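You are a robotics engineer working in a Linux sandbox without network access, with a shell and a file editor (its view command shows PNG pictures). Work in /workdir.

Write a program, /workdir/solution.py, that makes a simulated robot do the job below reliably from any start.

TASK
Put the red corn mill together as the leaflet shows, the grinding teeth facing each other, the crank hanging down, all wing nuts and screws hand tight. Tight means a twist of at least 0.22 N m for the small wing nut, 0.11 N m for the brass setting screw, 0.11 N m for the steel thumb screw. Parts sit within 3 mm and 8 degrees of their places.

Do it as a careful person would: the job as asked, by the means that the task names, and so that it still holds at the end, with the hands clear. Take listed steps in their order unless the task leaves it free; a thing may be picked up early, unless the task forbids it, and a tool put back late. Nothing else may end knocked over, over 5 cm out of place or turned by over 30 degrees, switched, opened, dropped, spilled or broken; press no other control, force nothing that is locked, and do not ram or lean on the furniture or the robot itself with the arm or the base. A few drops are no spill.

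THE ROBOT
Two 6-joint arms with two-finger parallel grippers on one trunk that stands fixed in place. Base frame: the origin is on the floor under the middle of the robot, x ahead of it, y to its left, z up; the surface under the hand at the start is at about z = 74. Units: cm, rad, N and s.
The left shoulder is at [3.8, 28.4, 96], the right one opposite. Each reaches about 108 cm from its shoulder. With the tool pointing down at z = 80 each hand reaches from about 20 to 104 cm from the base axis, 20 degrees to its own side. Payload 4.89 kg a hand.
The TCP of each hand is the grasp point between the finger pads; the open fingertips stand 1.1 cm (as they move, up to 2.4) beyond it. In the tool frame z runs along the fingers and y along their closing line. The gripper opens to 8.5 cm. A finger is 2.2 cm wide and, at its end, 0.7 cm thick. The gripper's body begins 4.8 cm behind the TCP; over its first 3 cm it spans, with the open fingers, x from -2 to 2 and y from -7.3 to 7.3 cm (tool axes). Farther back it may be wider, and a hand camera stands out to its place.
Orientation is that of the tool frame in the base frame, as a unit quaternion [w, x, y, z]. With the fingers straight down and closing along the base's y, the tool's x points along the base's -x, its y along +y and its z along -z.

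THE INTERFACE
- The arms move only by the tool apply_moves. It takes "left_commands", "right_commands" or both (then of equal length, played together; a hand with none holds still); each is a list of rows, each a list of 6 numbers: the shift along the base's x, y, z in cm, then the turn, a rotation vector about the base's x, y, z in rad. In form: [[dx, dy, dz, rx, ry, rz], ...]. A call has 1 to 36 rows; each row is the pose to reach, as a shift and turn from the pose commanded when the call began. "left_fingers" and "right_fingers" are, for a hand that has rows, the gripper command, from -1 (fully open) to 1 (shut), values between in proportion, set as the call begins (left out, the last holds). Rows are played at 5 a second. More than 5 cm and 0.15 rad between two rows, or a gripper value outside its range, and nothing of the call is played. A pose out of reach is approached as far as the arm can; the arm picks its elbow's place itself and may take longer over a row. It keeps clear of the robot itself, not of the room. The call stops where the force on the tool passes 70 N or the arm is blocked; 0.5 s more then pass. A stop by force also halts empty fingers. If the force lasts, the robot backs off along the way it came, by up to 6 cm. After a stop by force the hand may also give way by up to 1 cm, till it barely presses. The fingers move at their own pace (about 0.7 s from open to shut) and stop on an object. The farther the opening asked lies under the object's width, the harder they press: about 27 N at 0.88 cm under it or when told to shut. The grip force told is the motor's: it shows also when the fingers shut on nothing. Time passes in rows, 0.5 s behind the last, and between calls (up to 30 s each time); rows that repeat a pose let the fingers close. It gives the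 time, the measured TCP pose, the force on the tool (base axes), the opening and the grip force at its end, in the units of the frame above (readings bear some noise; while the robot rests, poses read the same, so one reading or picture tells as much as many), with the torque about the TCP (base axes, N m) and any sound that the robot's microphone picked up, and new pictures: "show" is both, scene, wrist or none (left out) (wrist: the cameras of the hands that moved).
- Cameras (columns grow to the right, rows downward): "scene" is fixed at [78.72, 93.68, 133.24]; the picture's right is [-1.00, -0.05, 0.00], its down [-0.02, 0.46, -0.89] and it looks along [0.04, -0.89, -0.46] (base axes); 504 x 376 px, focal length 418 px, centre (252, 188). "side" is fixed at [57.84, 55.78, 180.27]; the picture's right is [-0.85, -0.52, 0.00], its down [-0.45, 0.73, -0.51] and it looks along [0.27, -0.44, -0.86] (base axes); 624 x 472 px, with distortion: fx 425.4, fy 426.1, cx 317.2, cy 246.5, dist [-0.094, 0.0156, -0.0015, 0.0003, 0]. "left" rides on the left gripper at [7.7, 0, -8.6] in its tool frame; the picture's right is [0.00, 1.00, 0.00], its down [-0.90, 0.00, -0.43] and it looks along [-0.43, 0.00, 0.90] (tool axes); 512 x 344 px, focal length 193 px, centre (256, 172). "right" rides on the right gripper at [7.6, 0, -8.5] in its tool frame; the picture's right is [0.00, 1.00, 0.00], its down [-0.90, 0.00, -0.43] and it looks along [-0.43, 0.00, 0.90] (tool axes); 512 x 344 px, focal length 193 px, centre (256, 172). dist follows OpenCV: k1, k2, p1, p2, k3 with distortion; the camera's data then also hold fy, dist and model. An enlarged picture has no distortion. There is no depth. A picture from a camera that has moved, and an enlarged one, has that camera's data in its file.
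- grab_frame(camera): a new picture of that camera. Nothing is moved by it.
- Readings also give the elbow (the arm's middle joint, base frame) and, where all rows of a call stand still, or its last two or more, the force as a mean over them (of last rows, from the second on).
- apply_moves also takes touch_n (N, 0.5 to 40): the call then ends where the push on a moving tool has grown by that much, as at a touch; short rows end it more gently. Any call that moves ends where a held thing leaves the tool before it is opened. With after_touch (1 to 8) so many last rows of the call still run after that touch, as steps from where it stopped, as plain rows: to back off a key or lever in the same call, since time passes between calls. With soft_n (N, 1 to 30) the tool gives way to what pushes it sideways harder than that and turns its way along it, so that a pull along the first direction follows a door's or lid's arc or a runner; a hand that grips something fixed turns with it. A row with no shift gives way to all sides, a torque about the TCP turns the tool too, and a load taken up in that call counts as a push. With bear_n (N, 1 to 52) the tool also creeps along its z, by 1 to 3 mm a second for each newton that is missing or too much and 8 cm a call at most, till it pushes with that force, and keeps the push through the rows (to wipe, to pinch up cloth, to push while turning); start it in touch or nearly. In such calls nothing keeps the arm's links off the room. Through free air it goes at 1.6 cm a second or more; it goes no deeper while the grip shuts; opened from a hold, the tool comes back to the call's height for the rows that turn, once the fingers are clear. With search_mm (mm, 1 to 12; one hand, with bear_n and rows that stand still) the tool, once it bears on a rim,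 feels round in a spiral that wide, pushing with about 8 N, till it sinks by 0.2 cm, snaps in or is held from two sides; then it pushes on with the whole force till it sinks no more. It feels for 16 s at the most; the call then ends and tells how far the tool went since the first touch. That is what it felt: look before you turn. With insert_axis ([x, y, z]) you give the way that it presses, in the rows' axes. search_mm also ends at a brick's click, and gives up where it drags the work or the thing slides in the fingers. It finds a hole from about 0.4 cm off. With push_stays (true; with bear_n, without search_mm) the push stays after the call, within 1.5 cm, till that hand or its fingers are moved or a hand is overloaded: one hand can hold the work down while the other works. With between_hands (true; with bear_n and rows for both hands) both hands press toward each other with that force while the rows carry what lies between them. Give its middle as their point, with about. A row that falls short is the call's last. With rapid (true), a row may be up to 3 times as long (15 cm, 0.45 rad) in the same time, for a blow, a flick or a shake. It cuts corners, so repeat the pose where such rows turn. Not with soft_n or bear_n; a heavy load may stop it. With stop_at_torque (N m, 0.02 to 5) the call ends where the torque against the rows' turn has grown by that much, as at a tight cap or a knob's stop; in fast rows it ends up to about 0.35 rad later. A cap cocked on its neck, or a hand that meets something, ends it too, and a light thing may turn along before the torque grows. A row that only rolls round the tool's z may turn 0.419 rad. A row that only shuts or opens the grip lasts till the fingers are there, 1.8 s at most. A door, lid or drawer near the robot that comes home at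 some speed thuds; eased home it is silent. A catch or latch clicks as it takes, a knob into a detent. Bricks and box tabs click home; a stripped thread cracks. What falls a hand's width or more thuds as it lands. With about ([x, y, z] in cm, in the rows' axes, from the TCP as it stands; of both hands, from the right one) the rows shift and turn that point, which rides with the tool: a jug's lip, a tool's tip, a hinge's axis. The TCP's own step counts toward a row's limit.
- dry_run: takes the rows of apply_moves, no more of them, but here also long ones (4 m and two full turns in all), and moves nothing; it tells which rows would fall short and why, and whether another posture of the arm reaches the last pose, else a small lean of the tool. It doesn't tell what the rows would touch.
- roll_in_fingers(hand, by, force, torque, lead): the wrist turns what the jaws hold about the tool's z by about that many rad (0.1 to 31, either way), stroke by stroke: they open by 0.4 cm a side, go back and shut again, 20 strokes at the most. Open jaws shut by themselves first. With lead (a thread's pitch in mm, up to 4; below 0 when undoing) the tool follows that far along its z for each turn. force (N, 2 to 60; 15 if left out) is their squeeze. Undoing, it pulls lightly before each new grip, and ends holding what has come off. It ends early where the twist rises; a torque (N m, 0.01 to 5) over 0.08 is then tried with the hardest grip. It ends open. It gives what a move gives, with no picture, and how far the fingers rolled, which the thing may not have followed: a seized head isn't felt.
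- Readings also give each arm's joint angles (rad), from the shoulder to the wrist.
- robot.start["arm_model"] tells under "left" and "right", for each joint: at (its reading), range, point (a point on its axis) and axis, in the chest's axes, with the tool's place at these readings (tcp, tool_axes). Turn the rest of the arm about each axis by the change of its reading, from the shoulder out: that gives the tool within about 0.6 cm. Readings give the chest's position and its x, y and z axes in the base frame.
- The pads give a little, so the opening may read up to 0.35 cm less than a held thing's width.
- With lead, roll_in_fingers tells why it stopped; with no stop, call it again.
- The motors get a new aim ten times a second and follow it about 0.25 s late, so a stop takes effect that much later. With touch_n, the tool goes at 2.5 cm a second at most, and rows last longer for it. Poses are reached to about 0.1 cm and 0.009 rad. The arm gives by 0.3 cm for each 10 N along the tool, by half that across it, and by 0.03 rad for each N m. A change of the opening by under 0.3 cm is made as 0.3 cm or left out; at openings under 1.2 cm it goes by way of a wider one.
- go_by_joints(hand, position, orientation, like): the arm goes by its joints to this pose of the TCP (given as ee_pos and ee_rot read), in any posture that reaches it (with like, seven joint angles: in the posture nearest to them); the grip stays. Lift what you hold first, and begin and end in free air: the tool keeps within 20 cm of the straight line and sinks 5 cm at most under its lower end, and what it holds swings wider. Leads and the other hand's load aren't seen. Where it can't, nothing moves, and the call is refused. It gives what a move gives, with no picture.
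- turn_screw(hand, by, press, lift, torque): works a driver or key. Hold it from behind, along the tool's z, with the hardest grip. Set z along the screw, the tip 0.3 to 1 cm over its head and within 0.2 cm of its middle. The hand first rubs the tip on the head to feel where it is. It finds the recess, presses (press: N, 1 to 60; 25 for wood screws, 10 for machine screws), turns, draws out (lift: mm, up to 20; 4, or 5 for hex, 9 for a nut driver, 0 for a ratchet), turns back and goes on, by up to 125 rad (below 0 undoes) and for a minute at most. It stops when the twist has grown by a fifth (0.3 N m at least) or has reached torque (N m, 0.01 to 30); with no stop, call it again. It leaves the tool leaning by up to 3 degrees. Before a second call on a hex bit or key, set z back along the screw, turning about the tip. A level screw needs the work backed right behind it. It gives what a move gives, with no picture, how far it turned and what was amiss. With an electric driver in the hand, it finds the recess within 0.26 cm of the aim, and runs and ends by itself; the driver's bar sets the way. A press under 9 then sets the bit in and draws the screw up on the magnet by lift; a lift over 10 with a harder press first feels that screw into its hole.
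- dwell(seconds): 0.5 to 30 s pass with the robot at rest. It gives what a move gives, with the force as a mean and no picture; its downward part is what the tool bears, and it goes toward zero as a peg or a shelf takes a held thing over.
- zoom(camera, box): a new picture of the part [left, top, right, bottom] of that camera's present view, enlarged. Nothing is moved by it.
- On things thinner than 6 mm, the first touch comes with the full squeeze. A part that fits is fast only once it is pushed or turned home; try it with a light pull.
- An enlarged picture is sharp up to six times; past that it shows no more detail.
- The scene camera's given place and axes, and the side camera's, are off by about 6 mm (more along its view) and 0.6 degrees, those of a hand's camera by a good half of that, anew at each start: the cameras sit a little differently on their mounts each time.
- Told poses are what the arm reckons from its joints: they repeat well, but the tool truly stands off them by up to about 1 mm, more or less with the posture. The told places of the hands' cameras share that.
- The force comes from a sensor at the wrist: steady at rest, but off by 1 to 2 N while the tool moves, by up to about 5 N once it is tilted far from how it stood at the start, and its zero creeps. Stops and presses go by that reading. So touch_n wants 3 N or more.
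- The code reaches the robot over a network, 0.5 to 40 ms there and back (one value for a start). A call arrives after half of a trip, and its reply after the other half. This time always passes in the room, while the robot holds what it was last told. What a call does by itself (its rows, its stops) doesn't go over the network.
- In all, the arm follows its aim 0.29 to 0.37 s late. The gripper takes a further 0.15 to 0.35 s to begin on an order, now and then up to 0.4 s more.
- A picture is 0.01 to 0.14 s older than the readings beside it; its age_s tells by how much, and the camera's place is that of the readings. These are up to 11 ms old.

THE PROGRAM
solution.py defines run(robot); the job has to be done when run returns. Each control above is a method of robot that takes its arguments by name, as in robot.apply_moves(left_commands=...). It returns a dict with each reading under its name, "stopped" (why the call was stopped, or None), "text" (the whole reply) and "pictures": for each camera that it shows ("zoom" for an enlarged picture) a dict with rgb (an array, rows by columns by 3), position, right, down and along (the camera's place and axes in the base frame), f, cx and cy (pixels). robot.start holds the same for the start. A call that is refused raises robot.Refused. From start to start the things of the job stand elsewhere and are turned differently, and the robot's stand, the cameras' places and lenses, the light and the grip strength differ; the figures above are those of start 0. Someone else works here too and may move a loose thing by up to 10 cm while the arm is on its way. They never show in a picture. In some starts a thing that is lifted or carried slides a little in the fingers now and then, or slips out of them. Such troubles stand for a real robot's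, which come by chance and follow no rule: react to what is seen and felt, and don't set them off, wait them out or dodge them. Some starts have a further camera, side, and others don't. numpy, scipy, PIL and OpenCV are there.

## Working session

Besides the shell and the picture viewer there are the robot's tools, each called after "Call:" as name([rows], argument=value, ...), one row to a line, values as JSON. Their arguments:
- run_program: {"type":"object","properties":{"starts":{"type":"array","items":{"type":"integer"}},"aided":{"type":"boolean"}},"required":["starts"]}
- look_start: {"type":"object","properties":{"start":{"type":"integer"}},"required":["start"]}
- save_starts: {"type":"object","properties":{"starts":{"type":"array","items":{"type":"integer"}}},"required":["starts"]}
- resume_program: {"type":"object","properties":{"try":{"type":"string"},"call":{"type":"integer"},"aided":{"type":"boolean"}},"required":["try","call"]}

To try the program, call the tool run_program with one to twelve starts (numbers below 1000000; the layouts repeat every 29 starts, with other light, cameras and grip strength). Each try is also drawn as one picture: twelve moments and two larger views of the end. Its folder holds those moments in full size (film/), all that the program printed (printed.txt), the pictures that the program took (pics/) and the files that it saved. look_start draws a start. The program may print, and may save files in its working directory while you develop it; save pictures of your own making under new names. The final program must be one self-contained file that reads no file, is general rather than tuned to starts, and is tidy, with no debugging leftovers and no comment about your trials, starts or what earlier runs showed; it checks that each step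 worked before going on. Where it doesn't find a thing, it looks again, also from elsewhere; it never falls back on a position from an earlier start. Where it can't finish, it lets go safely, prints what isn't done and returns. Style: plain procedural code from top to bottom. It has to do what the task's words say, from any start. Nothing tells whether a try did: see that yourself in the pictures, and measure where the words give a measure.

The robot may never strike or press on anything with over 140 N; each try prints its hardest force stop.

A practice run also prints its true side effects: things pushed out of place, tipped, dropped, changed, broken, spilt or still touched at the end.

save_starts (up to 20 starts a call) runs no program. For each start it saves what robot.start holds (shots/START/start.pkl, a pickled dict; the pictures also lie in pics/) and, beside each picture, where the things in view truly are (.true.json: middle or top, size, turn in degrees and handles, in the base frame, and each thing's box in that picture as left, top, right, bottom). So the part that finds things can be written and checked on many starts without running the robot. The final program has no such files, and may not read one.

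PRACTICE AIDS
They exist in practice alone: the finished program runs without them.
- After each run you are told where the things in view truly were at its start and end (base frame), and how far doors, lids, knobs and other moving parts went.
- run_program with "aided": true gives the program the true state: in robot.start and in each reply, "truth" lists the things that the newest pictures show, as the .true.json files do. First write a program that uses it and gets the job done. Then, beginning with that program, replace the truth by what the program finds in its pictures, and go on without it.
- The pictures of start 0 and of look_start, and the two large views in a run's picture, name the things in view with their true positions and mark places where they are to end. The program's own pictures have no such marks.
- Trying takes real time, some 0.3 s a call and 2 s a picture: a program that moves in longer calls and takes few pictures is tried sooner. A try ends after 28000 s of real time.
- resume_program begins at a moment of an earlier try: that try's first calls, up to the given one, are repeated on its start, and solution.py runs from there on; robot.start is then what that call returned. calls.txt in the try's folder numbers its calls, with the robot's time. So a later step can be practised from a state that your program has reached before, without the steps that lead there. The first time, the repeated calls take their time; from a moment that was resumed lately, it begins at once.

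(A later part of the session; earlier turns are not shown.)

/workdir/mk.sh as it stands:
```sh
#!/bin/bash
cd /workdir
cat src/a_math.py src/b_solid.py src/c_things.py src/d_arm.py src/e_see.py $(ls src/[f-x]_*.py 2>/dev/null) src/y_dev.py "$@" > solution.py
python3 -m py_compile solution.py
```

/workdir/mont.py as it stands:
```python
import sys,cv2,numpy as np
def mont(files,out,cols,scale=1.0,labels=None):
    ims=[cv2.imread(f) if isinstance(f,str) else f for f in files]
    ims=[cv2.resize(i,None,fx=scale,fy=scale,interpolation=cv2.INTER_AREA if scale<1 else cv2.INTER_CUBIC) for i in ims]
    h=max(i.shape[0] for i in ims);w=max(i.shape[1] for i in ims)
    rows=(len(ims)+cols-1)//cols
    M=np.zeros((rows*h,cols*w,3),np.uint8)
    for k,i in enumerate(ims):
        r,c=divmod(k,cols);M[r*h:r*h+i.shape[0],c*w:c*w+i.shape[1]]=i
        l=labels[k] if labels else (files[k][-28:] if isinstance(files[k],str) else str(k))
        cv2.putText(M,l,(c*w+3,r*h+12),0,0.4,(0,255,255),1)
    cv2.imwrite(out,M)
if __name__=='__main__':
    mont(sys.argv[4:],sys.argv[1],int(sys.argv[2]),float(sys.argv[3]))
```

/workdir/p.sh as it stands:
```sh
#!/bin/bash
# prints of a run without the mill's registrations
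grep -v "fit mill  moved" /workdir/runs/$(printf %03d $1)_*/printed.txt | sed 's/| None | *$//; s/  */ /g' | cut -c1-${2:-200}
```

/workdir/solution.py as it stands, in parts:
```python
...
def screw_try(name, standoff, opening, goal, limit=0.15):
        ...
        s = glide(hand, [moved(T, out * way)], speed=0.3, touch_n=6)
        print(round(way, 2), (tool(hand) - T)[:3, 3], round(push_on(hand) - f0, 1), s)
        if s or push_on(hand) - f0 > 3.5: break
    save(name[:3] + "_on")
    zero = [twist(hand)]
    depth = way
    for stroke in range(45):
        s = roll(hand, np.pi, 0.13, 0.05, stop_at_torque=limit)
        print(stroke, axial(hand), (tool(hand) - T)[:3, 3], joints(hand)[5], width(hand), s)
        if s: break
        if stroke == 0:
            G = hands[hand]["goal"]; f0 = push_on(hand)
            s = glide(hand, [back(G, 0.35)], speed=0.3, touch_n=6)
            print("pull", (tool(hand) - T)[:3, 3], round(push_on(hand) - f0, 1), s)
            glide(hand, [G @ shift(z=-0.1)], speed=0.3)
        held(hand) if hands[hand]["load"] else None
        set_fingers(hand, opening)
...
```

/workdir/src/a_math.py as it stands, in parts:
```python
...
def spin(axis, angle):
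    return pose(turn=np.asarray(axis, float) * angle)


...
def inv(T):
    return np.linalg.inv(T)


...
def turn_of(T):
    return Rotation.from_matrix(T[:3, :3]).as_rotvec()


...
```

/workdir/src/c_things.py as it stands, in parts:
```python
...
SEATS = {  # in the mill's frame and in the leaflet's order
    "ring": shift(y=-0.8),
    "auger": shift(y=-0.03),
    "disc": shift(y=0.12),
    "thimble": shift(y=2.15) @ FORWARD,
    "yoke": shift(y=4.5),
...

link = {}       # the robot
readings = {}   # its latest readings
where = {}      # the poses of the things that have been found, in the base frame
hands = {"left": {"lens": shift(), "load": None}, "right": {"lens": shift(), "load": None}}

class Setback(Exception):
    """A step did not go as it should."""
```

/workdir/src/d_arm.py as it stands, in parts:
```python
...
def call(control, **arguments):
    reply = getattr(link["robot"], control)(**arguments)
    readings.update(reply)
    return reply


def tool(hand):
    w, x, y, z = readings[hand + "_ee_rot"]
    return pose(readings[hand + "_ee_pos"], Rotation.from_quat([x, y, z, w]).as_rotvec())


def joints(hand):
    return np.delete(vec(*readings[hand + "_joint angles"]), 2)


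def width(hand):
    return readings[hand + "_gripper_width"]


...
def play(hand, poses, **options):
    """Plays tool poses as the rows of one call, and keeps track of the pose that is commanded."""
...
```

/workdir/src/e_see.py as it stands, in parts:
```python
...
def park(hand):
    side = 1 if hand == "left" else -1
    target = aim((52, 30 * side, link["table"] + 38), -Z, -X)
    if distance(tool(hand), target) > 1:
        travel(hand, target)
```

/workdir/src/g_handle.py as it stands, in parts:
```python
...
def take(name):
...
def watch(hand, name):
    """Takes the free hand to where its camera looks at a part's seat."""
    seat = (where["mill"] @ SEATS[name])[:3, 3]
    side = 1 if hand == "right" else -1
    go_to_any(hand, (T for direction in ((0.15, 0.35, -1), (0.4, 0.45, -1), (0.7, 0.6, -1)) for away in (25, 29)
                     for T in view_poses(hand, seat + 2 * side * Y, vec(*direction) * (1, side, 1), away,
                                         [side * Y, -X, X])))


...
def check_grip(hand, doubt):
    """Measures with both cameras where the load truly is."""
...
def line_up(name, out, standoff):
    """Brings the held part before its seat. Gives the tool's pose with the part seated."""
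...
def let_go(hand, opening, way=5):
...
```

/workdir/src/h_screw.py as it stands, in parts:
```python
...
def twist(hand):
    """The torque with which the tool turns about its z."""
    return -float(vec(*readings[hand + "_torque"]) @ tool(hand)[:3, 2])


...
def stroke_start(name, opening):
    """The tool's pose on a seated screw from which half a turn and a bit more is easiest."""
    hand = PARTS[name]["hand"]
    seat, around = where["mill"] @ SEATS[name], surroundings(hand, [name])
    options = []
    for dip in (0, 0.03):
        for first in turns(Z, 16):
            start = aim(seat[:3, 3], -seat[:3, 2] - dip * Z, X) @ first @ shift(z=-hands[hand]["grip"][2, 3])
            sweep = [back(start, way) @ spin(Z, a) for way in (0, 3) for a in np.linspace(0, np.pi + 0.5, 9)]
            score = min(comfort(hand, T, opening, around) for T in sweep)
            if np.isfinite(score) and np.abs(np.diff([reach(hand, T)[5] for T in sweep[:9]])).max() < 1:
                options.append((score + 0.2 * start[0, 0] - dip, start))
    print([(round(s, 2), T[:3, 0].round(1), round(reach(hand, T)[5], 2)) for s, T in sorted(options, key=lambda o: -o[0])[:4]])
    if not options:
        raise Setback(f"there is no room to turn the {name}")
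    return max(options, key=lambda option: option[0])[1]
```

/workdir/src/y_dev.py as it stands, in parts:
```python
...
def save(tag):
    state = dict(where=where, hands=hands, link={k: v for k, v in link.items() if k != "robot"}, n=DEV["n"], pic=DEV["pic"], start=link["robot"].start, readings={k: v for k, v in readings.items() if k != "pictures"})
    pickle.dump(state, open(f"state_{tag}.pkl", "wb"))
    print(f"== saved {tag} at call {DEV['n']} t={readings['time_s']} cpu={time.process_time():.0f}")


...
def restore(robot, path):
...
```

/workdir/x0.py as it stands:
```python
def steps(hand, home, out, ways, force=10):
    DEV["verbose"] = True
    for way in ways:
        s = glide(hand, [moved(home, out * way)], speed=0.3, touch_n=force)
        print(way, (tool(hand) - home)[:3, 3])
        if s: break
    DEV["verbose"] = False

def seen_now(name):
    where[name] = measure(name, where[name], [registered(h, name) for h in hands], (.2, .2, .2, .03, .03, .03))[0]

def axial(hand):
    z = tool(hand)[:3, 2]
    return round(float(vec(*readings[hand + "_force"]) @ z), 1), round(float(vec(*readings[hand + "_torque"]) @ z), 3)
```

Call:
resume_program(try="012_start0", call=199, aided=true)

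```text
start 0: the program ran to its end; ended at 958 s after 261 calls; force stops 0; side effects: none; picture: runs/016_start0/film.png
truly, at the start (base frame, cm): notched grinding ring middle [80.5, 34.9, 79.0], turned 90.0 degrees; feed auger middle [70.2, 27.4, 77.8], turned 0.0 degrees; hubbed grinding disc middle [80.5, 28.6, 79.1], turned 90.0 degrees; brass thrust thimble middle [78.0, -6.7, 75.8], turned -76.0 degrees; bridge yoke middle [84.0, 20.2, 76.1], turned 91.0 degrees; brass shaft collar middle [74.9, -12.8, 75.4], turned -56.0 degrees; mill crank middle [73.2, -27.7, 75.4], turned -76.0 degrees; arched plate guard middle [70.5, 5.0, 77.6], turned -90.0 degrees; funnel hopper middle [69.1, -45.0, 79.4], turned -95.0 degrees; wooden hopper cover middle [101.1, -34.1, 76.0], turned -60.0 degrees; small wing nut middle [87.0, 27.2, 75.9], turned -93.0 degrees; small wing nut middle [90.9, 31.3, 75.9], turned -108.0 degrees; brass setting screw middle [91.5, 24.2, 77.2], turned -90.0 degrees; steel thumb screw middle [70.5, -14.5, 77.2], turned -90.0 degrees
truly, at the end (base frame, cm): notched grinding ring middle [85.5, -0.1, 90.4], turned 4.0 degrees; feed auger middle [85.5, -6.6, 90.4], turned 175.0 degrees; hubbed grinding disc middle [85.6, 1.4, 90.4], turned 176.0 degrees; brass thrust thimble middle [85.5, 3.3, 90.4], turned 0.0 degrees; bridge yoke middle [85.5, 5.0, 90.4], turned -130.0 degrees; brass shaft collar middle [74.9, -12.8, 75.4], turned -56.0 degrees; mill crank middle [73.2, -27.7, 75.4], turned -76.0 degrees; arched plate guard middle [70.5, 5.0, 77.6], turned -90.0 degrees; funnel hopper middle [69.1, -45.0, 79.4], turned -95.0 degrees; wooden hopper cover middle [101.1, -34.1, 76.0], turned -60.0 degrees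; small wing nut middle [79.9, 6.2, 90.5], turned 180.0 degrees; small wing nut middle [91.1, 6.2, 90.5], turned 0.0 degrees; brass setting screw middle [85.5, 6.1, 90.4], turned 180.0 degrees; steel thumb screw middle [70.5, -14.5, 77.2], turned -90.0 degrees; corn mill leaflet middle [112.0, 26.9, 87.3], turned -108.0 degrees
 4 (left hand): the force on the tool changed by as much as was asked; the commanded pose now lies on the row's line, as far along as the tool got
pull [-0.064  0.691 -0.123] -0.2 stopped in row 4 (left hand): the force on the tool changed by as much as was asked; the commanded pose now lies on the row's line, as far along as the tool got
  #402 fit mill  moved [-0.04 -0.04 -0.  ] 0.000 found [0.78] [590]
  #402 fit setting screw off seat [ 0.09  0.67 -0.09] [-0.027  2.767  0.036] moved [-0.02  0.   -0.  ] 0.008 found [0.69] [590]
1 (0.1, -0.099) [-0.084  0.691 -0.163] -1.583 0.56 None
2 (0.9, -0.108) [-0.074  0.681 -0.133] -1.552 0.56 None
3 (1.0, -0.059) [-0.064  0.591 -0.143] -1.548 0.56 None
  #415 fit mill  moved [-0.04 -0.03  0.  ] 0.000 found [0.8] [591]
  #415 fit setting screw off seat [ 0.09  0.66 -0.09] [-0.031  2.723  0.035] moved [-0.01 -0.01 -0.  ] 0.044 found [0.43] [591]
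4 (1.1, -0.122) [-0.044  0.581 -0.133] -1.539 0.56 None
5 (0.9, -0.101) [-0.094  0.521 -0.163] -1.573 0.56 None
6 (0.7, -0.11) [-0.064  0.451 -0.143] -1.522 0.56 None
  #428 fit mill  moved [-0.04 -0.04  0.01] 0.000 found [0.82] [592]
  #428 fit setting screw off seat [ 0.09  0.49 -0.1 ] [-0.035  2.719  0.034] moved [-0.   -0.17 -0.01] 0.006 found [0.42] [592]
7 (0.3, -0.084) [-0.064  0.431 -0.133] -1.517 0.56 None
8 (-0.3, -0.094) [-0.074  0.351 -0.113] -1.506 0.56 None
9 (1.1, -0.09) [-0.054  0.311 -0.133] -1.522 0.56 None
  #441 fit mill  moved [-0.04 -0.04 -0.  ] 0.000 found [0.78] [593]
  #441 fit setting screw off seat [ 0.09  0.3  -0.1 ] [-0.036  2.708  0.032] moved [ 0.   -0.19 -0.01] 0.011 found [0.51] [593]
10 (1.3, -0.11) [-0.064  0.301 -0.163] -1.531 0.56 None
  #448 t=945 l p [85.51  9.4  90.52] F [3.0, 0.4, 1.8] T [0.29, -0.05, -0.5] w 0.56 25.2 | stopped in row 24 (left hand): the torque grew by the amount asked; the commanded pose is now the measured one
11 (-0.4, 0.065) [-0.064  0.191 -0.123] -1.262 0.56 stopped in row 24 (left hand): the torque grew by the amount asked; the commanded pose is now the measured one
== saved set_stop at call 448 t=945.1 cpu=24
zero [0.11 0.08 0.08 0.09 0.09 0.07 0.07 0.06 0.07 0.08 0.1  0.08]
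0 0.13 0.56
1 0.15 0.56
2 0.16 0.56
3 0.18 0.59
4 0.19 0.59
5 0.19 0.59
6 0.17 0.59
7 0.6 0.63
after -0.01
  #460 fit mill  moved [-0.04 -0.03 -0.  ] 0.000 found [0.78] [594]
  #460 fit setting screw off seat [ 0.   -0.01  0.  ] [0.002 2.786 0.002] moved [ 0.   -0.01  0.  ] 0.039 found [0.63] [594]
== saved set at call 460 t=957.9 cpu=25
```

```bash
cd /workdir && ./p.sh 16 170 | grep -v "^ #.*stopped in" | cut -c1-150 | head -135
```

```text
 grasp first wing nut: rank 0 score 4.08
 #203 fit first wing nut at [87.13 27.29 75.05] moved [0.13 0.09 0.05] 0.004 found [0.9] [562]
 #205 fit first wing nut at [87.09 27.18 75.14] moved [-0.04 -0.11 0.09] 0.009 found [0.55 0.82] [563]
[(np.float64(4.13), array([ 1., -0., 0.]), np.float64(1.55)), (np.float64(4.11), array([ 0.9, -0. , 0.4]), np.float64(1.16)), (np.float64(4.11), array
 #213 fit first wing nut off seat [ 0.01 2.07 -0.01] [ 0.016 -0. -0.001] moved [ 0. -0.07 0.06] 0.018 found [0.88 0.72] [565]
 #216 fit first wing nut off seat [ 0.03 1.05 -0.03] [ 0.029 -0.002 -0. ] moved [-0. -0.04 0.01] 0.013 found [0.85 0.75] [567]
== saved fir_up at call 217 t=388.6 cpu=4
0.9 [ 0.012 0.924 -0.055] -0.3 None
0.75 [ 0.012 0.794 -0.065] 0.1 None
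0.6 [ 0.042 0.594 -0.015] -0.0 stopped in row 3 (left hand): the force on the tool changed by as much as was asked; the commanded pose now lies on the
== saved fir_on at call 220 t=392.8 cpu=4
0 (1.4, -0.14) [ 0.082 0.544 -0.025] -1.571 0.45 None
pull [ 0.082 0.544 -0.025] -0.2 stopped in row 4 (left hand): the force on the tool changed by as much as was asked; the commanded pose now lies on th
 #225 fit first wing nut off seat [0.02 0.5 0.01] [ 0.016 -3.115 0.032] moved [-0.06 -0.01 -0.01] 0.025 found [0.81] [568]
1 (1.2, -0.12) [ 0.082 0.574 -0.035] -1.604 0.45 None
2 (1.4, -0.111) [ 0.092 0.564 -0.015] -1.602 0.45 None
3 (0.8, -0.132) [ 0.072 0.494 -0.025] -1.649 0.45 None
 #238 fit first wing nut off seat [0.01 0.35 0.01] [ 0.013 -3.116 0.028] moved [-0.01 -0.15 0. ] 0.003 found [0.81] [569]
4 (1.3, -0.121) [ 0.082 0.464 -0.025] -1.614 0.45 None
5 (1.2, -0.129) [ 0.092 0.434 -0.035] -1.576 0.45 None
6 (0.7, -0.122) [ 0.072 0.364 -0.015] -1.62 0.45 None
 #251 fit first wing nut off seat [0.01 0.19 0.01] [ 0.01 -3.119 0.023] moved [-0. -0.16 0. ] 0.005 found [0.84] [570]
7 (0.9, -0.118) [ 0.132 0.324 -0.015] -1.573 0.45 None
8 (0.9, -0.121) [ 0.072 0.274 -0.015] -1.59 0.45 None
9 (0.6, -0.14) [ 0.132 0.204 -0.015] -1.59 0.45 None
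 #264 fit first wing nut off seat [0. 0.04 0.01] [ 0.008 -3.119 0.02 ] moved [-0. -0.15 0. ] 0.003 found [0.81] [571]
10 (0.7, -0.121) [ 0.072 0.134 -0.035] -1.658 0.45 None
11 (0.9, -0.021) [ 0.032 0.084 -0.035] -1.59 0.45 stopped in row 25 (left hand): the torque grew by the amount asked; the commanded pose is now the me
== saved fir_stop at call 271 t=525.3 cpu=5
zero [0.09 0.08 0.1 0.08 0.09 0.11 0.12 0.11 0.1 0.08 0.09 0.11]
0 0.17 0.45
1 0.25 0.45
2 0.32 0.49
3 0.34 0.49
4 0.37 0.49
5 0.38 0.49
after 0.0
 #281 fit first wing nut off seat [-0. -0.06 0. ] [-0.003 2.973 0.003] moved [-0. -0.06 0. ] 0.006 found [0.99] [572]
== saved fir at call 281 t=535.8 cpu=5
 grasp second wing nut: rank 0 score 3.78
 #285 fit second wing nut at [91.02 31.18 75.09] moved [ 0.12 -0.12 0.09] 0.008 found [0.92] [573]
 #287 fit second wing nut at [90.97 31.27 75.16] moved [-0.05 0.09 0.08] 0.008 found [0.93 0.88] [574]
[(np.float64(3.53), array([ 1., -0., -0.]), np.float64(2.05)), (np.float64(3.51), array([ 0.9, -0. , 0.4]), np.float64(1.66)), (np.float64(3.51), arra
 #294 fit second wing nut off seat [-0.03 2. 0.06] [0.017 0.007 0.002] moved [-0.02 -0.11 -0.02] 0.014 found [0.77 0.64] [576]
 #297 fit second wing nut off seat [0.02 1.08 0.05] [0.011 0.009 0.005] moved [ 0. -0.03 0.01] 0.008 found [0.76 0.67] [578]
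== saved sec_up at call 298 t=571.5 cpu=11
0.9 [ 0.087 0.899 -0.049] 0.2 None
0.75 [-0.003 0.749 0.071] -0.2 None
0.6 [0.037 0.589 0.051] -0.4 stopped in row 3 (left hand): the force on the tool changed by as much as was asked; the commanded pose now lies on the r
== saved sec_on at call 301 t=575.3 cpu=11
0 (-0.3, -0.134) [-0.003 0.539 0.061] -1.119 0.45 None
pull [-0.013 0.539 0.061] -1.0 stopped in row 4 (left hand): the force on the tool changed by as much as was asked; the commanded pose now lies on the
 #306 fit second wing nut off seat [ 0.02 0.51 -0. ] [ 0.007 -3.137 -0.066] moved [-0.06 -0.02 -0.01] 0.008 found [0.78] [579]
1 (0.1, -0.115) [-0.033 0.559 0.061] -1.127 0.45 None
2 (2.0, -0.138) [0.007 0.519 0.061] -1.091 0.45 None
3 (0.8, -0.136) [0.007 0.479 0.051] -1.094 0.45 None
 #319 fit second wing nut off seat [ 0.01 0.36 -0.01] [ 0.004 -3.137 -0.059] moved [-0.01 -0.14 -0.01] 0.005 found [0.82] [580]
4 (-0.8, -0.125) [-0.013 0.409 0.061] -1.093 0.45 None
5 (-0.1, -0.134) [-0.013 0.389 0.051] -1.086 0.45 None
6 (-0.5, -0.124) [-0.003 0.299 0.051] -1.121 0.45 None
 #332 fit second wing nut off seat [ 0.01 0.2 -0.02] [-0.001 3.137 0.052] moved [-0. -0.17 -0.01] 0.009 found [0.88] [581]
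7 (1.9, -0.099) [-0.003 0.289 0.061] -1.091 0.45 None
8 (1.0, -0.131) [-0.033 0.279 0.041] -1.11 0.45 None
9 (2.2, -0.1) [0.007 0.199 0.071] -1.054 0.45 None
 #345 fit second wing nut off seat [ 0. 0.04 -0.02] [ 0.001 -3.13 -0.051] moved [-0.01 -0.16 -0.01] 0.015 found [0.79] [582]
10 (2.0, -0.091) [0.007 0.099 0.061] -1.068 0.45 None
11 (1.3, -0.226) [-0.023 0.069 0.061] -0.948 0.45 None
12 (0.2, 0.09) [-0.023 0.039 0.021] 1.866 0.45 stopped in row 2 (left hand): the torque grew by the amount asked; the commanded pose is now the measur
== saved sec_stop at call 356 t=717.2 cpu=12
zero [0.09 0.09 0.09 0.1 0.09 0.09 0.11 0.08 0.11 0.11 0.08 0.11 0.14]
0 0.18 0.45
1 0.21 0.45
2 0.2 0.45
3 0.23 0.49
4 0.31 0.49
5 0.31 0.49
6 0.36 0.49
7 0.42 0.49
after 0.0
 #368 fit second wing nut off seat [ 0. -0.06 0. ] [ 0.002 -0.278 0.003] moved [ 0. -0.06 0. ] 0.034 found [0.89] [583]
== saved sec at call 368 t=729.9 cpu=13
 grasp setting screw: rank 0 score 3.94
 #373 fit setting screw at [91.57 24.27 75.25] moved [0.07 0.07 0.05] 0.011 found [0.69] [584]
 #375 fit setting screw at [91.5 24.18 75.3 ] moved [-0.07 -0.08 0.05] 0.010 found [0.76 0.75] [585]
[(np.float64(3.74), array([ 0.9, -0. , 0.4]), np.float64(1.62)), (np.float64(3.73), array([ 1., -0., -0.]), np.float64(2.01)), (np.float64(3.71), arra
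 #383 fit setting screw off seat [-0.01 3.05 0.07] [ 0.035 -0.38 -0.004] moved [ 0.02 -0.09 0.02] 0.009 found [0.56 0.72] [587]
 #386 fit setting screw off seat [-0.05 2.08 0.02] [ 0.038 -0.377 -0.015] moved [-0.08 -0.01 -0.05] 0.013 found [0.61 0.74] [589]
== saved set_up at call 387 t=776.5 cpu=20
1.9 [-0.034 1.921 0.037] 0.1 None
1.75 [-0.034 1.771 0.007] -0.1 None
1.6 [-0.024 1.581 -0.003] 0.1 None
1.45 [-0.004 1.501 0.007] -0.1 None
1.3 [ 0.016 1.321 -0.013] -0.0 None
1.15 [ 0.026 1.161 -0.013] 0.3 None
1.0 [ 0.036 1.071 -0.013] 0.3 None
0.85 [ 0.026 0.881 -0.053] 0.4 None
0.7 [ 0.026 0.851 -0.053] 0.6 None
0.55 [-0.014 0.781 -0.083] 0.0 stopped in row 3 (left hand): the force on the tool changed by as much as was asked; the commanded pose now lies on the
== saved set_on at call 397 t=788.9 cpu=20
0 (0.7, -0.11) [-0.074 0.691 -0.123] -1.531 0.56 None
pull [-0.064 0.691 -0.123] -0.2 stopped in row 4 (left hand): the force on the tool changed by as much as was asked; the commanded pose now lies on th
 #402 fit setting screw off seat [ 0.09 0.67 -0.09] [-0.027 2.767 0.036] moved [-0.02 0. -0. ] 0.008 found [0.69] [590]
1 (0.1, -0.099) [-0.084 0.691 -0.163] -1.583 0.56 None
2 (0.9, -0.108) [-0.074 0.681 -0.133] -1.552 0.56 None
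3 (1.0, -0.059) [-0.064 0.591 -0.143] -1.548 0.56 None
 #415 fit setting screw off seat [ 0.09 0.66 -0.09] [-0.031 2.723 0.035] moved [-0.01 -0.01 -0. ] 0.044 found [0.43] [591]
4 (1.1, -0.122) [-0.044 0.581 -0.133] -1.539 0.56 None
5 (0.9, -0.101) [-0.094 0.521 -0.163] -1.573 0.56 None
6 (0.7, -0.11) [-0.064 0.451 -0.143] -1.522 0.56 None
 #428 fit setting screw off seat [ 0.09 0.49 -0.1 ] [-0.035 2.719 0.034] moved [-0. -0.17 -0.01] 0.006 found [0.42] [592]
7 (0.3, -0.084) [-0.064 0.431 -0.133] -1.517 0.56 None
8 (-0.3, -0.094) [-0.074 0.351 -0.113] -1.506 0.56 None
9 (1.1, -0.09) [-0.054 0.311 -0.133] -1.522 0.56 None
 #441 fit setting screw off seat [ 0.09 0.3 -0.1 ] [-0.036 2.708 0.032] moved [ 0. -0.19 -0.01] 0.011 found [0.51] [593]
10 (1.3, -0.11) [-0.064 0.301 -0.163] -1.531 0.56 None
11 (-0.4, 0.065) [-0.064 0.191 -0.123] -1.262 0.56 stopped in row 24 (left hand): the torque grew by the amount asked; the commanded pose is now the m
== saved set_stop at call 448 t=945.1 cpu=24
zero [0.11 0.08 0.08 0.09 0.09 0.07 0.07 0.06 0.07 0.08 0.1 0.08]
0 0.13 0.56
1 0.15 0.56
2 0.16 0.56
3 0.18 0.59
4 0.19 0.59
5 0.19 0.59
6 0.17 0.59
7 0.6 0.63
after -0.01
 #460 fit setting screw off seat [ 0. -0.01 0. ] [0.002 2.786 0.002] moved [ 0. -0.01 0. ] 0.039 found [0.63] [594]
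== saved set at call 460 t=957.9 cpu=25
```

```bash
cd /workdir && cp x1.py x2.py && cat > x1.py <<'EOF'

def run(robot):
    restore(robot, '/workdir/runs/016_start0/state_set_stop.pkl')
    hand = "left"
    G = hands[hand]["goal"] = tool(hand)
    for k in range(1, 26):
        a = 0.04 * k
        s = play(hand, [G @ spin(Z, a)] * 2)
        t = [twist(hand) - 0.08]
        for j in range(2):
            call("dwell", seconds=0.5); t.append(twist(hand) - 0.08)
        extra = [l for l in readings["text"].split("\n") if not l.startswith(("left_", "right_", "chest", "time_s", "truth"))]
        print(round(a, 2), np.round(t, 2), round(turn_of(inv(G) @ tool(hand))[2], 3), width(hand), s, extra)
EOF
./mk.sh x0.py x1.py
```

```text
(no output)
```

Call:
resume_program(try="016_start0", call=448, aided=true)

```text
start 0: the program ran to its end; ended at 1023 s after 75 calls; force stops 0; side effects: pm setter is still touched; picture: runs/017_start0/film.png
truly, at the start (base frame, cm): notched grinding ring middle [80.5, 34.9, 79.0], turned 90.0 degrees; feed auger middle [70.2, 27.4, 77.8], turned 0.0 degrees; hubbed grinding disc middle [80.5, 28.6, 79.1], turned 90.0 degrees; brass thrust thimble middle [78.0, -6.7, 75.8], turned -76.0 degrees; bridge yoke middle [84.0, 20.2, 76.1], turned 91.0 degrees; brass shaft collar middle [74.9, -12.8, 75.4], turned -56.0 degrees; mill crank middle [73.2, -27.7, 75.4], turned -76.0 degrees; arched plate guard middle [70.5, 5.0, 77.6], turned -90.0 degrees; funnel hopper middle [69.1, -45.0, 79.4], turned -95.0 degrees; wooden hopper cover middle [101.1, -34.1, 76.0], turned -60.0 degrees; small wing nut middle [87.0, 27.2, 75.9], turned -93.0 degrees; small wing nut middle [90.9, 31.3, 75.9], turned -108.0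 degrees; brass setting screw middle [91.5, 24.2, 77.2], turned -90.0 degrees; steel thumb screw middle [70.5, -14.5, 77.2], turned -90.0 degrees
truly, at the end (base frame, cm): notched grinding ring middle [85.5, -0.1, 90.4], turned 4.0 degrees; feed auger middle [85.5, -6.6, 90.4], turned 175.0 degrees; hubbed grinding disc middle [85.6, 1.4, 90.4], turned 176.0 degrees; brass thrust thimble middle [85.5, 3.3, 90.4], turned 0.0 degrees; bridge yoke middle [85.5, 5.0, 90.4], turned -143.0 degrees; brass shaft collar middle [74.9, -12.8, 75.4], turned -56.0 degrees; mill crank middle [73.2, -27.7, 75.4], turned -76.0 degrees; arched plate guard middle [70.5, 5.0, 77.6], turned -90.0 degrees; funnel hopper middle [69.1, -45.0, 79.4], turned -95.0 degrees; wooden hopper cover middle [101.1, -34.1, 76.0], turned -60.0 degrees; small wing nut middle [79.9, 6.2, 90.5], turned 180.0 degrees; small wing nut middle [91.1, 6.2, 90.5], turned 0.0 degrees; brass setting screw middle [85.5, 6.1, 90.4], turned 180.0 degrees; steel thumb screw middle [70.5, -14.5, 77.2], turned -90.0 degrees; corn mill leaflet middle [112.0, 26.9, 87.3], turned -108.0 degrees
0.04 [0.13 0.11 0.1 ] 0.024 0.56 None []
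0.08 [0.16 0.15 0.15] 0.064 0.56 None []
0.12 [0.14 0.14 0.14] 0.106 0.56 None []
0.16 [0.17 0.17 0.16] 0.145 0.59 None []
0.2 [0.13 0.17 0.18] 0.185 0.59 None []
0.24 [0.16 0.17 0.18] 0.224 0.59 None []
0.28 [0.19 0.18 0.18] 0.263 0.59 None []
0.32 [0.6  0.57 0.57] 0.291 0.63 None []
0.36 [0.65 0.63 0.62] 0.325 0.73 None []
0.4 [0.67 0.66 0.64] 0.37 0.8 None []
0.44 [0.7  0.68 0.67] 0.409 0.91 None []
0.48 [0.74 0.72 0.7 ] 0.447 1.01 None []
0.52 [0.72 0.72 0.72] 0.486 1.08 None []
0.56 [0.78 0.76 0.75] 0.526 1.19 None []
0.6 [0.82 0.82 0.8 ] 0.566 1.29 None []
0.64 [0.84 0.82 0.81] 0.604 1.36 None []
0.68 [0.91 0.89 0.89] 0.638 1.47 None []
0.72 [0.96 0.95 0.95] 0.677 1.57 None []
0.76 [1.   0.99 0.98] 0.721 1.68 None []
0.8 [1.08 1.07 1.06] 0.755 1.78 None []
0.84 [1.18 1.17 1.16] 0.788 1.89 None []
0.88 [1.28 1.27 1.26] 0.832 2.03 None []
0.92 [1.35 1.34 1.34] 0.866 2.17 None []
0.96 [1.5  1.49 1.46] 0.901 2.27 None []
1.0 [1.59 1.56 1.56] 0.939 2.42 None []
```

```bash
cd /workdir && cat > x1.py <<'EOF'

def run(robot):
    restore(robot, '/workdir/runs/016_start0/state_set.pkl')
    for h in hands: hands[h]["goal"] = tool(h)
    hand = "right"
    name = "collar"; out = -Y
    take(name)
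    home = line_up(name, out, 4.2)
    save("collar_up")
    steps(hand, home, out, (3.6, 3.0, 2.2, 1.2, 0.6, 0.2, -0.3))
    check_grip(hand, 0.2)
    let_go(hand, 4.0, 6)
    seen_now(name); seen_now("auger")
    save("collar")
    name = "crank"
    take(name)
    home = line_up(name, out, 3.3)
    save("crank_up")
    steps(hand, home, out, (2.8, 2.4, 2.0, 1.5, 1.0, 0.5, 0.1, -0.3))
    check_grip(hand, 0.2)
    save("crank_on")
    let_go(hand, 2.6, 6)
    seen_now(name)
    save("crank")
EOF
./mk.sh x0.py x1.py
```

```text
(no output)
```

Call:
resume_program(try="016_start0", call=460, aided=true)

```text
start 0: the program ran to its end; ended at 1066 s after 65 calls; force stops 0; side effects: none; picture: runs/018_start0/film.png
truly, at the start (base frame, cm): notched grinding ring middle [80.5, 34.9, 79.0], turned 90.0 degrees; feed auger middle [70.2, 27.4, 77.8], turned 0.0 degrees; hubbed grinding disc middle [80.5, 28.6, 79.1], turned 90.0 degrees; brass thrust thimble middle [78.0, -6.7, 75.8], turned -76.0 degrees; bridge yoke middle [84.0, 20.2, 76.1], turned 91.0 degrees; brass shaft collar middle [74.9, -12.8, 75.4], turned -56.0 degrees; mill crank middle [73.2, -27.7, 75.4], turned -76.0 degrees; arched plate guard middle [70.5, 5.0, 77.6], turned -90.0 degrees; funnel hopper middle [69.1, -45.0, 79.4], turned -95.0 degrees; wooden hopper cover middle [101.1, -34.1, 76.0], turned -60.0 degrees; small wing nut middle [87.0, 27.2, 75.9], turned -93.0 degrees; small wing nut middle [90.9, 31.3, 75.9], turned -108.0 degrees; brass setting screw middle [91.5, 24.2, 77.2], turned -90.0 degrees; steel thumb screw middle [70.5, -14.5, 77.2], turned -90.0 degrees
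truly, at the end (base frame, cm): notched grinding ring middle [85.5, -0.1, 90.4], turned 0.0 degrees; feed auger middle [85.5, -6.6, 90.4], turned 178.0 degrees; hubbed grinding disc middle [85.5, 1.4, 90.4], turned 179.0 degrees; brass thrust thimble middle [85.5, 3.3, 90.4], turned 0.0 degrees; bridge yoke middle [85.5, 5.0, 90.4], turned -130.0 degrees; brass shaft collar middle [85.5, -13.8, 90.4], turned -180.0 degrees; mill crank middle [85.8, -18.6, 84.8], turned -89.0 degrees; arched plate guard middle [70.5, 5.0, 77.6], turned -90.0 degrees; funnel hopper middle [69.1, -45.0, 79.4], turned -95.0 degrees; wooden hopper cover middle [101.1, -34.1, 76.0], turned -60.0 degrees; small wing nut middle [79.9, 6.2, 90.5], turned 180.0 degrees; small wing nut middle [91.1, 6.2, 90.5], turned 0.0 degrees; brass setting screw middle [85.5, 6.1, 90.4], turned 180.0 degrees; steel thumb screw middle [70.5, -14.5, 77.2], turned -90.0 degrees
 [ 0.007 -0.004 -0.006] moved [0.02 0.03 0.01] 0.009 found [1.   0.63] [706]
== saved collar at call 493 t=1010.2 cpu=10
  grasp crank: rank 0 score 3.48
  #497 fit crank at [ 77.84 -23.06  75.39] moved [ 0.14 -0.04 -0.01] 0.004 found [0.9] [707]
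  #499 fit crank at [ 77.83 -23.04  75.41] moved [-0.01  0.02  0.02] 0.002 found [0.9 0.9] [708]
  #505 fit mill  moved [ 0.04  0.   -0.  ] 0.000 found [0.86] [709]
  #506 fit mill  moved [-0.01 -0.02  0.03] 0.000 found [0.64] [710]
  #506 fit crank off seat [-0.01 -4.24  0.06] [ 0.    -0.003 -0.004] moved [-0.01  0.08  0.06] 0.002 found [0.84 0.83] [710]
  #508 fit mill  moved [0.06 0.01 0.  ] 0.000 found [0.88] [711]
  #509 fit mill  moved [-0.01 -0.01  0.04] 0.000 found [0.55] [712]
  #509 fit crank off seat [-0.02 -3.31  0.02] [-0.    -0.003 -0.006] moved [-0.01  0.   -0.02] 0.002 found [0.8  0.81] [712]
== saved crank_up at call 510 t=1048.7 cpu=13
  #511 t=1050 r p [ 83.95 -18.15  86.36] F [0.2, 3.0, -1.6] T [-0.17, 0.14, -0.39] w 0.8 26.8 | 
2.8 [ 0.009 -2.799 -0.013]
  #512 t=1052 r p [ 83.97 -17.76  86.39] F [0.1, 3.2, -1.7] T [-0.18, 0.11, -0.41] w 0.8 26.8 | 
2.4 [ 0.029 -2.409  0.017]
  #513 t=1053 r p [ 83.98 -17.39  86.4 ] F [-0.6, 2.9, -1.8] T [-0.16, 0.08, -0.4] w 0.8 26.8 | 
2.0 [ 0.039 -2.039  0.027]
  #514 t=1054 r p [ 83.97 -16.87  86.4 ] F [0.0, 2.5, -1.4] T [-0.12, 0.16, -0.35] w 0.8 26.4 | 
1.5 [ 0.029 -1.519  0.027]
  #515 t=1056 r p [ 83.93 -16.34  86.36] F [0.1, 2.7, -0.7] T [-0.14, 0.12, -0.39] w 0.8 26.6 | 
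1.0 [-0.011 -0.989 -0.013]
  #516 t=1057 r p [ 83.95 -15.86  86.4 ] F [0.0, 2.9, -1.7] T [-0.15, 0.11, -0.38] w 0.8 27.1 | 
0.5 [ 0.009 -0.509  0.027]
  #517 t=1059 r p [ 83.97 -15.45  86.45] F [-0.1, 2.6, -1.8] T [-0.13, 0.09, -0.34] w 0.8 27.0 | 
0.1 [ 0.029 -0.099  0.077]
  #518 t=1060 r p [ 83.97 -15.27  86.38] F [-1.2, -2.5, -2.7] T [-0.03, 0.03, -0.41] w 0.8 27.0 | 
-0.3 [0.029 0.081 0.007]
  #519 fit mill  moved [0.06 0.01 0.01] 0.000 found [0.9] [713]
  #520 fit mill  moved [0.02 0.   0.02] 0.000 found [0.64] [714]
  #520 fit crank off seat [ 0.04  0.05 -0.05] [0.007 0.008 0.007] moved [-0.01 -0.05 -0.03] 0.008 found [0.78 0.83] [714]
== saved crank_on at call 520 t=1060.3 cpu=14
  #524 fit mill  moved [0.06 0.   0.02] 0.000 found [0.89] [715]
  #525 fit mill  moved [ 0.   -0.    0.03] 0.000 found [0.65] [716]
  #525 fit crank off seat [ 0.06  0.01 -0.07] [ 0.023 -0.022  0.023] moved [ 0.02 -0.04 -0.02] 0.038 found [0.51 0.86] [716]
== saved crank at call 525 t=1065.6 cpu=14
```

```bash
cd /workdir && ./p.sh 18 170 | head -32; python3 mont.py v/m.png 2 1 runs/018_start0/fit71[3-6].png
```

```text
 grasp collar: rank 0 score 3.48
 #464 fit collar at [ 74.84 -12.79 75.06] moved [-0.06 0.01 0.06] 0.005 found [0.84] [695]
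 #466 fit collar at [ 74.84 -12.79 75.06] moved [-0. 0. 0.] 0.003 found [0.83 0.8 ] [696]
 #473 fit collar off seat [-0.01 -5.21 -0.05] [-0.016 -1.571 0.007] moved [ 0.01 0.03 -0.06] 0.014 found [0.89 0.79] [698]
 #476 fit collar off seat [ 0.03 -4.2 -0.01] [ 0.001 -1.572 0.001] moved [-0.01 -0.02 -0. ] 0.003 found [0.95 0.81] [700]
== saved collar_up at call 477 t=993.2 cpu=5
 #478 t=995 r p [ 85.5 -19.6 90.78] F [0.8, 0.4, -0.5] T [-0.09, 0.05, 0.11] w 2.73 26.4 | 
3.6 [ 0.037 -3.623 -0.055]
 #479 t=996 r p [ 85.48 -18.96 90.82] F [0.9, 0.3, -0.5] T [-0.1, 0.06, 0.11] w 2.73 27.2 | 
3.0 [ 0.017 -2.983 -0.015]
 #480 t=998 r p [ 85.46 -18.18 90.85] F [0.4, 0.6, -1.1] T [-0.01, 0.04, 0.05] w 2.73 26.5 | 
2.2 [-0.003 -2.203 0.015]
 #481 t=1000 r p [ 85.49 -17.16 90.79] F [0.5, 0.5, -0.7] T [-0.09, 0.04, 0.07] w 2.73 26.5 | 
1.2 [ 0.027 -1.183 -0.045]
 #482 t=1002 r p [ 85.45 -16.58 90.81] F [0.4, 0.3, -1.3] T [0.0, 0.05, 0.05] w 2.73 27.0 | 
0.6 [-0.013 -0.603 -0.025]
 #483 t=1003 r p [ 85.48 -16.24 90.81] F [1.6, -0.7, -3.2] T [-0.1, 0.07, 0.09] w 2.73 26.6 | 
0.2 [ 0.017 -0.263 -0.025]
 #484 t=1004 r p [ 85.49 -16.03 90.83] F [-0.3, -6.4, -0.6] T [-0.17, 0.07, 0.09] w 2.73 26.2 | 
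-0.3 [ 0.027 -0.053 -0.005]
 #486 fit collar off seat [-0.04 -0.01 -0.03] [-0. -1.57 0.008] moved [-0.02 0.02 -0.02] 0.005 found [0.95 0.77] [702]
 #491 fit collar off seat [-0.04 -0.02 -0.11] [-0.004 -1.571 0.01 ] moved [ 0. -0.01 -0.07] 0.004 found [1. 0.9] [704]
 #493 fit auger off seat [0.08 0.04 0.06] [ 0.007 -0.004 -0.006] moved [0.02 0.03 0.01] 0.009 found [1. 0.63] [706]
== saved collar at call 493 t=1010.2 cpu=10
 grasp crank: rank 0 score 3.48
 #497 fit crank at [ 77.84 -23.06 75.39] moved [ 0.14 -0.04 -0.01] 0.004 found [0.9] [707]
 #499 fit crank at [ 77.83 -23.04 75.41] moved [-0.01 0.02 0.02] 0.002 found [0.9 0.9] [708]
 #506 fit crank off seat [-0.01 -4.24 0.06] [ 0. -0.003 -0.004] moved [-0.01 0.08 0.06] 0.002 found [0.84 0.83] [710]
 #509 fit crank off seat [-0.02 -3.31 0.02] [-0. -0.003 -0.006] moved [-0.01 0. -0.02] 0.002 found [0.8 0.81] [712]
== saved crank_up at call 510 t=1048.7 cpu=13
 #511 t=1050 r p [ 83.95 -18.15 86.36] F [0.2, 3.0, -1.6] T [-0.17, 0.14, -0.39] w 0.8 26.8 | 
2.8 [ 0.009 -2.799 -0.013]
```

View /workdir/v/m.png

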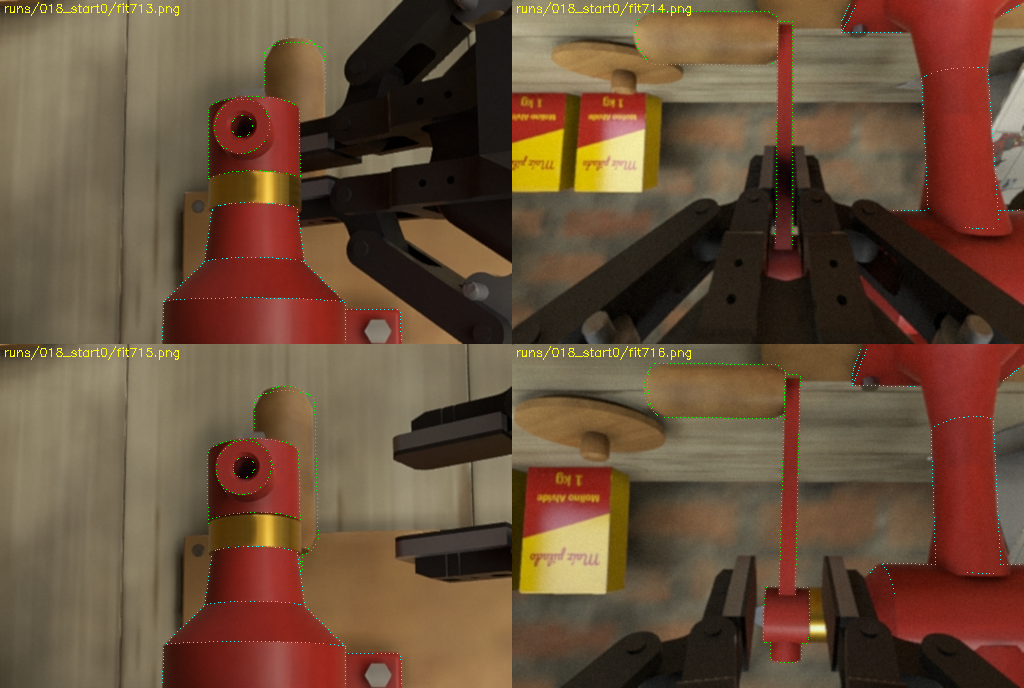

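```bash
cd /workdir && python3 - <<'EOF'
import re
s=open('src/c_things.py').read()
s=s.replace('''link = {}       # the robot''','''CARRIERS = {"setting screw": "yoke", "thumb screw": "crank", "cover": "hopper"}

link = {}       # the robot''')
s=s.replace('''class Setback(Exception):
    """A step did not go as it should."""
''','''class Setback(Exception):
    """A step did not go as it should."""


def seat_of(name):
    """Where a part belongs, going by the part that carries it."""
    carrier = CARRIERS.get(name)
    return (where[carrier] @ inv(SEATS[carrier]) if carrier else where["mill"]) @ SEATS[name]
''')
open('src/c_things.py','w').write(s)
for f in ('src/g_handle.py','src/h_screw.py'):
    s=open(f).read()
    s=s.replace('(where["mill"] @ SEATS[name])[:3, 3]','seat_of(name)[:3, 3]').replace('where["mill"] @ SEATS[name]','seat_of(name)')
    open(f,'w').write(s)
s=open('x2.py').read()
s=s[:s.index('def run(')].replace('where["mill"] @ SEATS[name]','seat_of(name)')
s=s.replace('''        print(stroke, axial(hand), (tool(hand) - T)[:3, 3], joints(hand)[5], width(hand), s)''','''        print(stroke, axial(hand), (tool(hand) - T)[:3, 3], joints(hand)[5], width(hand), (s or "")[:20])''')
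open('x2.py','w').write(s)
EOF
cat > x1.py <<'EOF'

def run(robot):
    restore(robot, '/workdir/runs/018_start0/state_crank.pkl')
    for h in hands: hands[h]["goal"] = tool(h)
    screw_try("thumb screw", 2.1, 3.8, 0.165, 0.1)
    hand = "left"; name = "guard"; out = Z
    take(name)
    home = line_up(name, out, 2.3)
    save("guard_up")
    steps(hand, home, out, (1.8, 1.4, 1.0, 0.5, 0.1, -0.3))
    check_grip(hand, 0.2)
    let_go(hand, 2.6, 5)
    seen_now(name)
    save("guard")
    hand = "right"; name = "hopper"
    take(name)
    home = line_up(name, out, 2.3)
    save("hopper_up")
    steps(hand, home, out, (1.8, 1.4, 1.0, 0.5, 0.1, -0.3))
    check_grip(hand, 0.2)
    let_go(hand, 2.4, 5)
    seen_now(name)
    save("hopper")
    name = "cover"
    take(name)
    home = line_up(name, out, 1.5)
    save("cover_up")
    steps(hand, home, out, (1.0, 0.5, 0.1, -0.3))
    check_grip(hand, 0.2)
    let_go(hand, 4.4, 5)
    seen_now(name)
    save("cover")
    park("right"); park("left")
EOF
./mk.sh x0.py x2.py x1.py
```

```text
(no output)
```

Call:
resume_program(try="018_start0", call=525, aided=true)

```text
start 0: the program crashed; ended at 1403 s after 162 calls; force stops 0; side effects: pm lid is still touched; picture: runs/019_start0/film.png
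truly, at the start (base frame, cm): notched grinding ring middle [80.5, 34.9, 79.0], turned 90.0 degrees; feed auger middle [70.2, 27.4, 77.8], turned 0.0 degrees; hubbed grinding disc middle [80.5, 28.6, 79.1], turned 90.0 degrees; brass thrust thimble middle [78.0, -6.7, 75.8], turned -76.0 degrees; bridge yoke middle [84.0, 20.2, 76.1], turned 91.0 degrees; brass shaft collar middle [74.9, -12.8, 75.4], turned -56.0 degrees; mill crank middle [73.2, -27.7, 75.4], turned -76.0 degrees; arched plate guard middle [70.5, 5.0, 77.6], turned -90.0 degrees; funnel hopper middle [69.1, -45.0, 79.4], turned -95.0 degrees; wooden hopper cover middle [101.1, -34.1, 76.0], turned -60.0 degrees; small wing nut middle [87.0, 27.2, 75.9], turned -93.0 degrees; small wing nut middle [90.9, 31.3, 75.9], turned -108.0 degrees; brass setting screw middle [91.5, 24.2, 77.2], turned -90.0 degrees; steel thumb screw middle [70.5, -14.5, 77.2], turned -90.0 degrees
truly, at the end (base frame, cm): notched grinding ring middle [85.5, -0.1, 90.4], turned 0.0 degrees; feed auger middle [85.5, -6.6, 90.4], turned 177.0 degrees; hubbed grinding disc middle [85.5, 1.4, 90.4], turned 178.0 degrees; brass thrust thimble middle [85.5, 3.3, 90.4], turned 1.0 degrees; bridge yoke middle [85.5, 5.0, 90.4], turned -130.0 degrees; brass shaft collar middle [85.5, -13.8, 90.4], turned 180.0 degrees; mill crank middle [85.5, -18.5, 84.7], turned -92.0 degrees; arched plate guard middle [85.5, -0.5, 95.1], turned -90.0 degrees; funnel hopper middle [85.5, -6.0, 99.3], turned 121.0 degrees; wooden hopper cover middle [85.5, -5.9, 108.5], turned -60.0 degrees; small wing nut middle [79.9, 6.2, 90.5], turned 180.0 degrees; small wing nut middle [91.1, 6.2, 90.5], turned 0.0 degrees; brass setting screw middle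 [85.5, 6.1, 90.4], turned 180.0 degrees; steel thumb screw middle [85.5, -15.5, 93.1], turned 141.0 degrees
004  1.432]
  #666 t=1363 r p [ 80.27  -9.02 106.7 ] F [-0.3, -0.2, -2.4] T [-0.06, 0.1, 0.01] w 0.32 22.9 | 
1.0 [-0.    -0.036  0.992]
  #667 t=1365 r p [ 80.24  -9.02 106.21] F [0.2, -0.1, -2.4] T [-0.07, 0.15, 0.01] w 0.32 22.6 | 
0.5 [-0.03  -0.036  0.502]
  #668 t=1366 r p [ 80.27  -8.95 105.83] F [0.3, -0.1, -2.5] T [-0.07, 0.16, 0.02] w 0.32 22.5 | 
0.1 [-0.     0.034  0.122]
  #669 t=1368 r p [ 80.22  -8.98 105.72] F [-1.3, -0.6, 2.6] T [-0.06, 0.1, 0.01] w 0.32 22.7 | 
-0.3 [-0.05   0.004  0.012]
  #670 fit mill  moved [ 0.06 -0.    0.02] 0.000 found [0.74] [844]
  #671 fit mill  moved [-0.04 -0.03 -0.01] 0.000 found [0.8] [845]
  #671 fit hopper off seat [0.13 0.06 0.05] [-0.011 -0.015  2.089] moved [0.1  0.04 0.01] 0.011 found [0.81 0.8 ] [845]
  #675 fit mill  moved [ 0.06 -0.01  0.03] 0.000 found [0.79] [846]
  #676 fit mill  moved [-0.05 -0.03 -0.01] 0.000 found [0.73] [847]
  #676 fit hopper off seat [0.14 0.04 0.03] [-0.012 -0.011  2.092] moved [ 0.01 -0.02 -0.03] 0.005 found [0.64 0.75] [847]
== saved hopper at call 676 t=1373.6 cpu=25
  grasp cover: rank 0 score 4.20
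  #680 fit cover at [101.04 -34.07  74.03] moved [-0.06  0.03  0.03] 0.006 found [0.84] [848]
  #682 fit cover at [101.03 -34.08  74.04] moved [-0.01 -0.01  0.01] 0.003 found [0.85 0.76] [849]
Traceback (most recent call last):
  File "solution.py", line 1107, in run
    home = line_up(name, out, 1.5)
  File "solution.py", line 860, in line_up
    watch(other(hand), name)
    ~~~~~^^^^^^^^^^^^^^^^^^^
  File "solution.py", line 825, in watch
    go_to_any(hand, (T for direction in ((0.15, 0.35, -1), (0.4, 0.45, -1), (0.7, 0.6, -1)) for away in (25, 29)
    ~~~~~~~~~^^^^^^^^^^^^^^^^^^^^^^^^^^^^^^^^^^^^^^^^^^^^^^^^^^^^^^^^^^^^^^^^^^^^^^^^^^^^^^^^^^^^^^^^^^^^^^^^^^^
  File "solution.py", line 653, in go_to_any
    raise Setback(f"the {hand} hand finds no place to look from")
<run_path>.Setback: the left hand finds no place to look from
```

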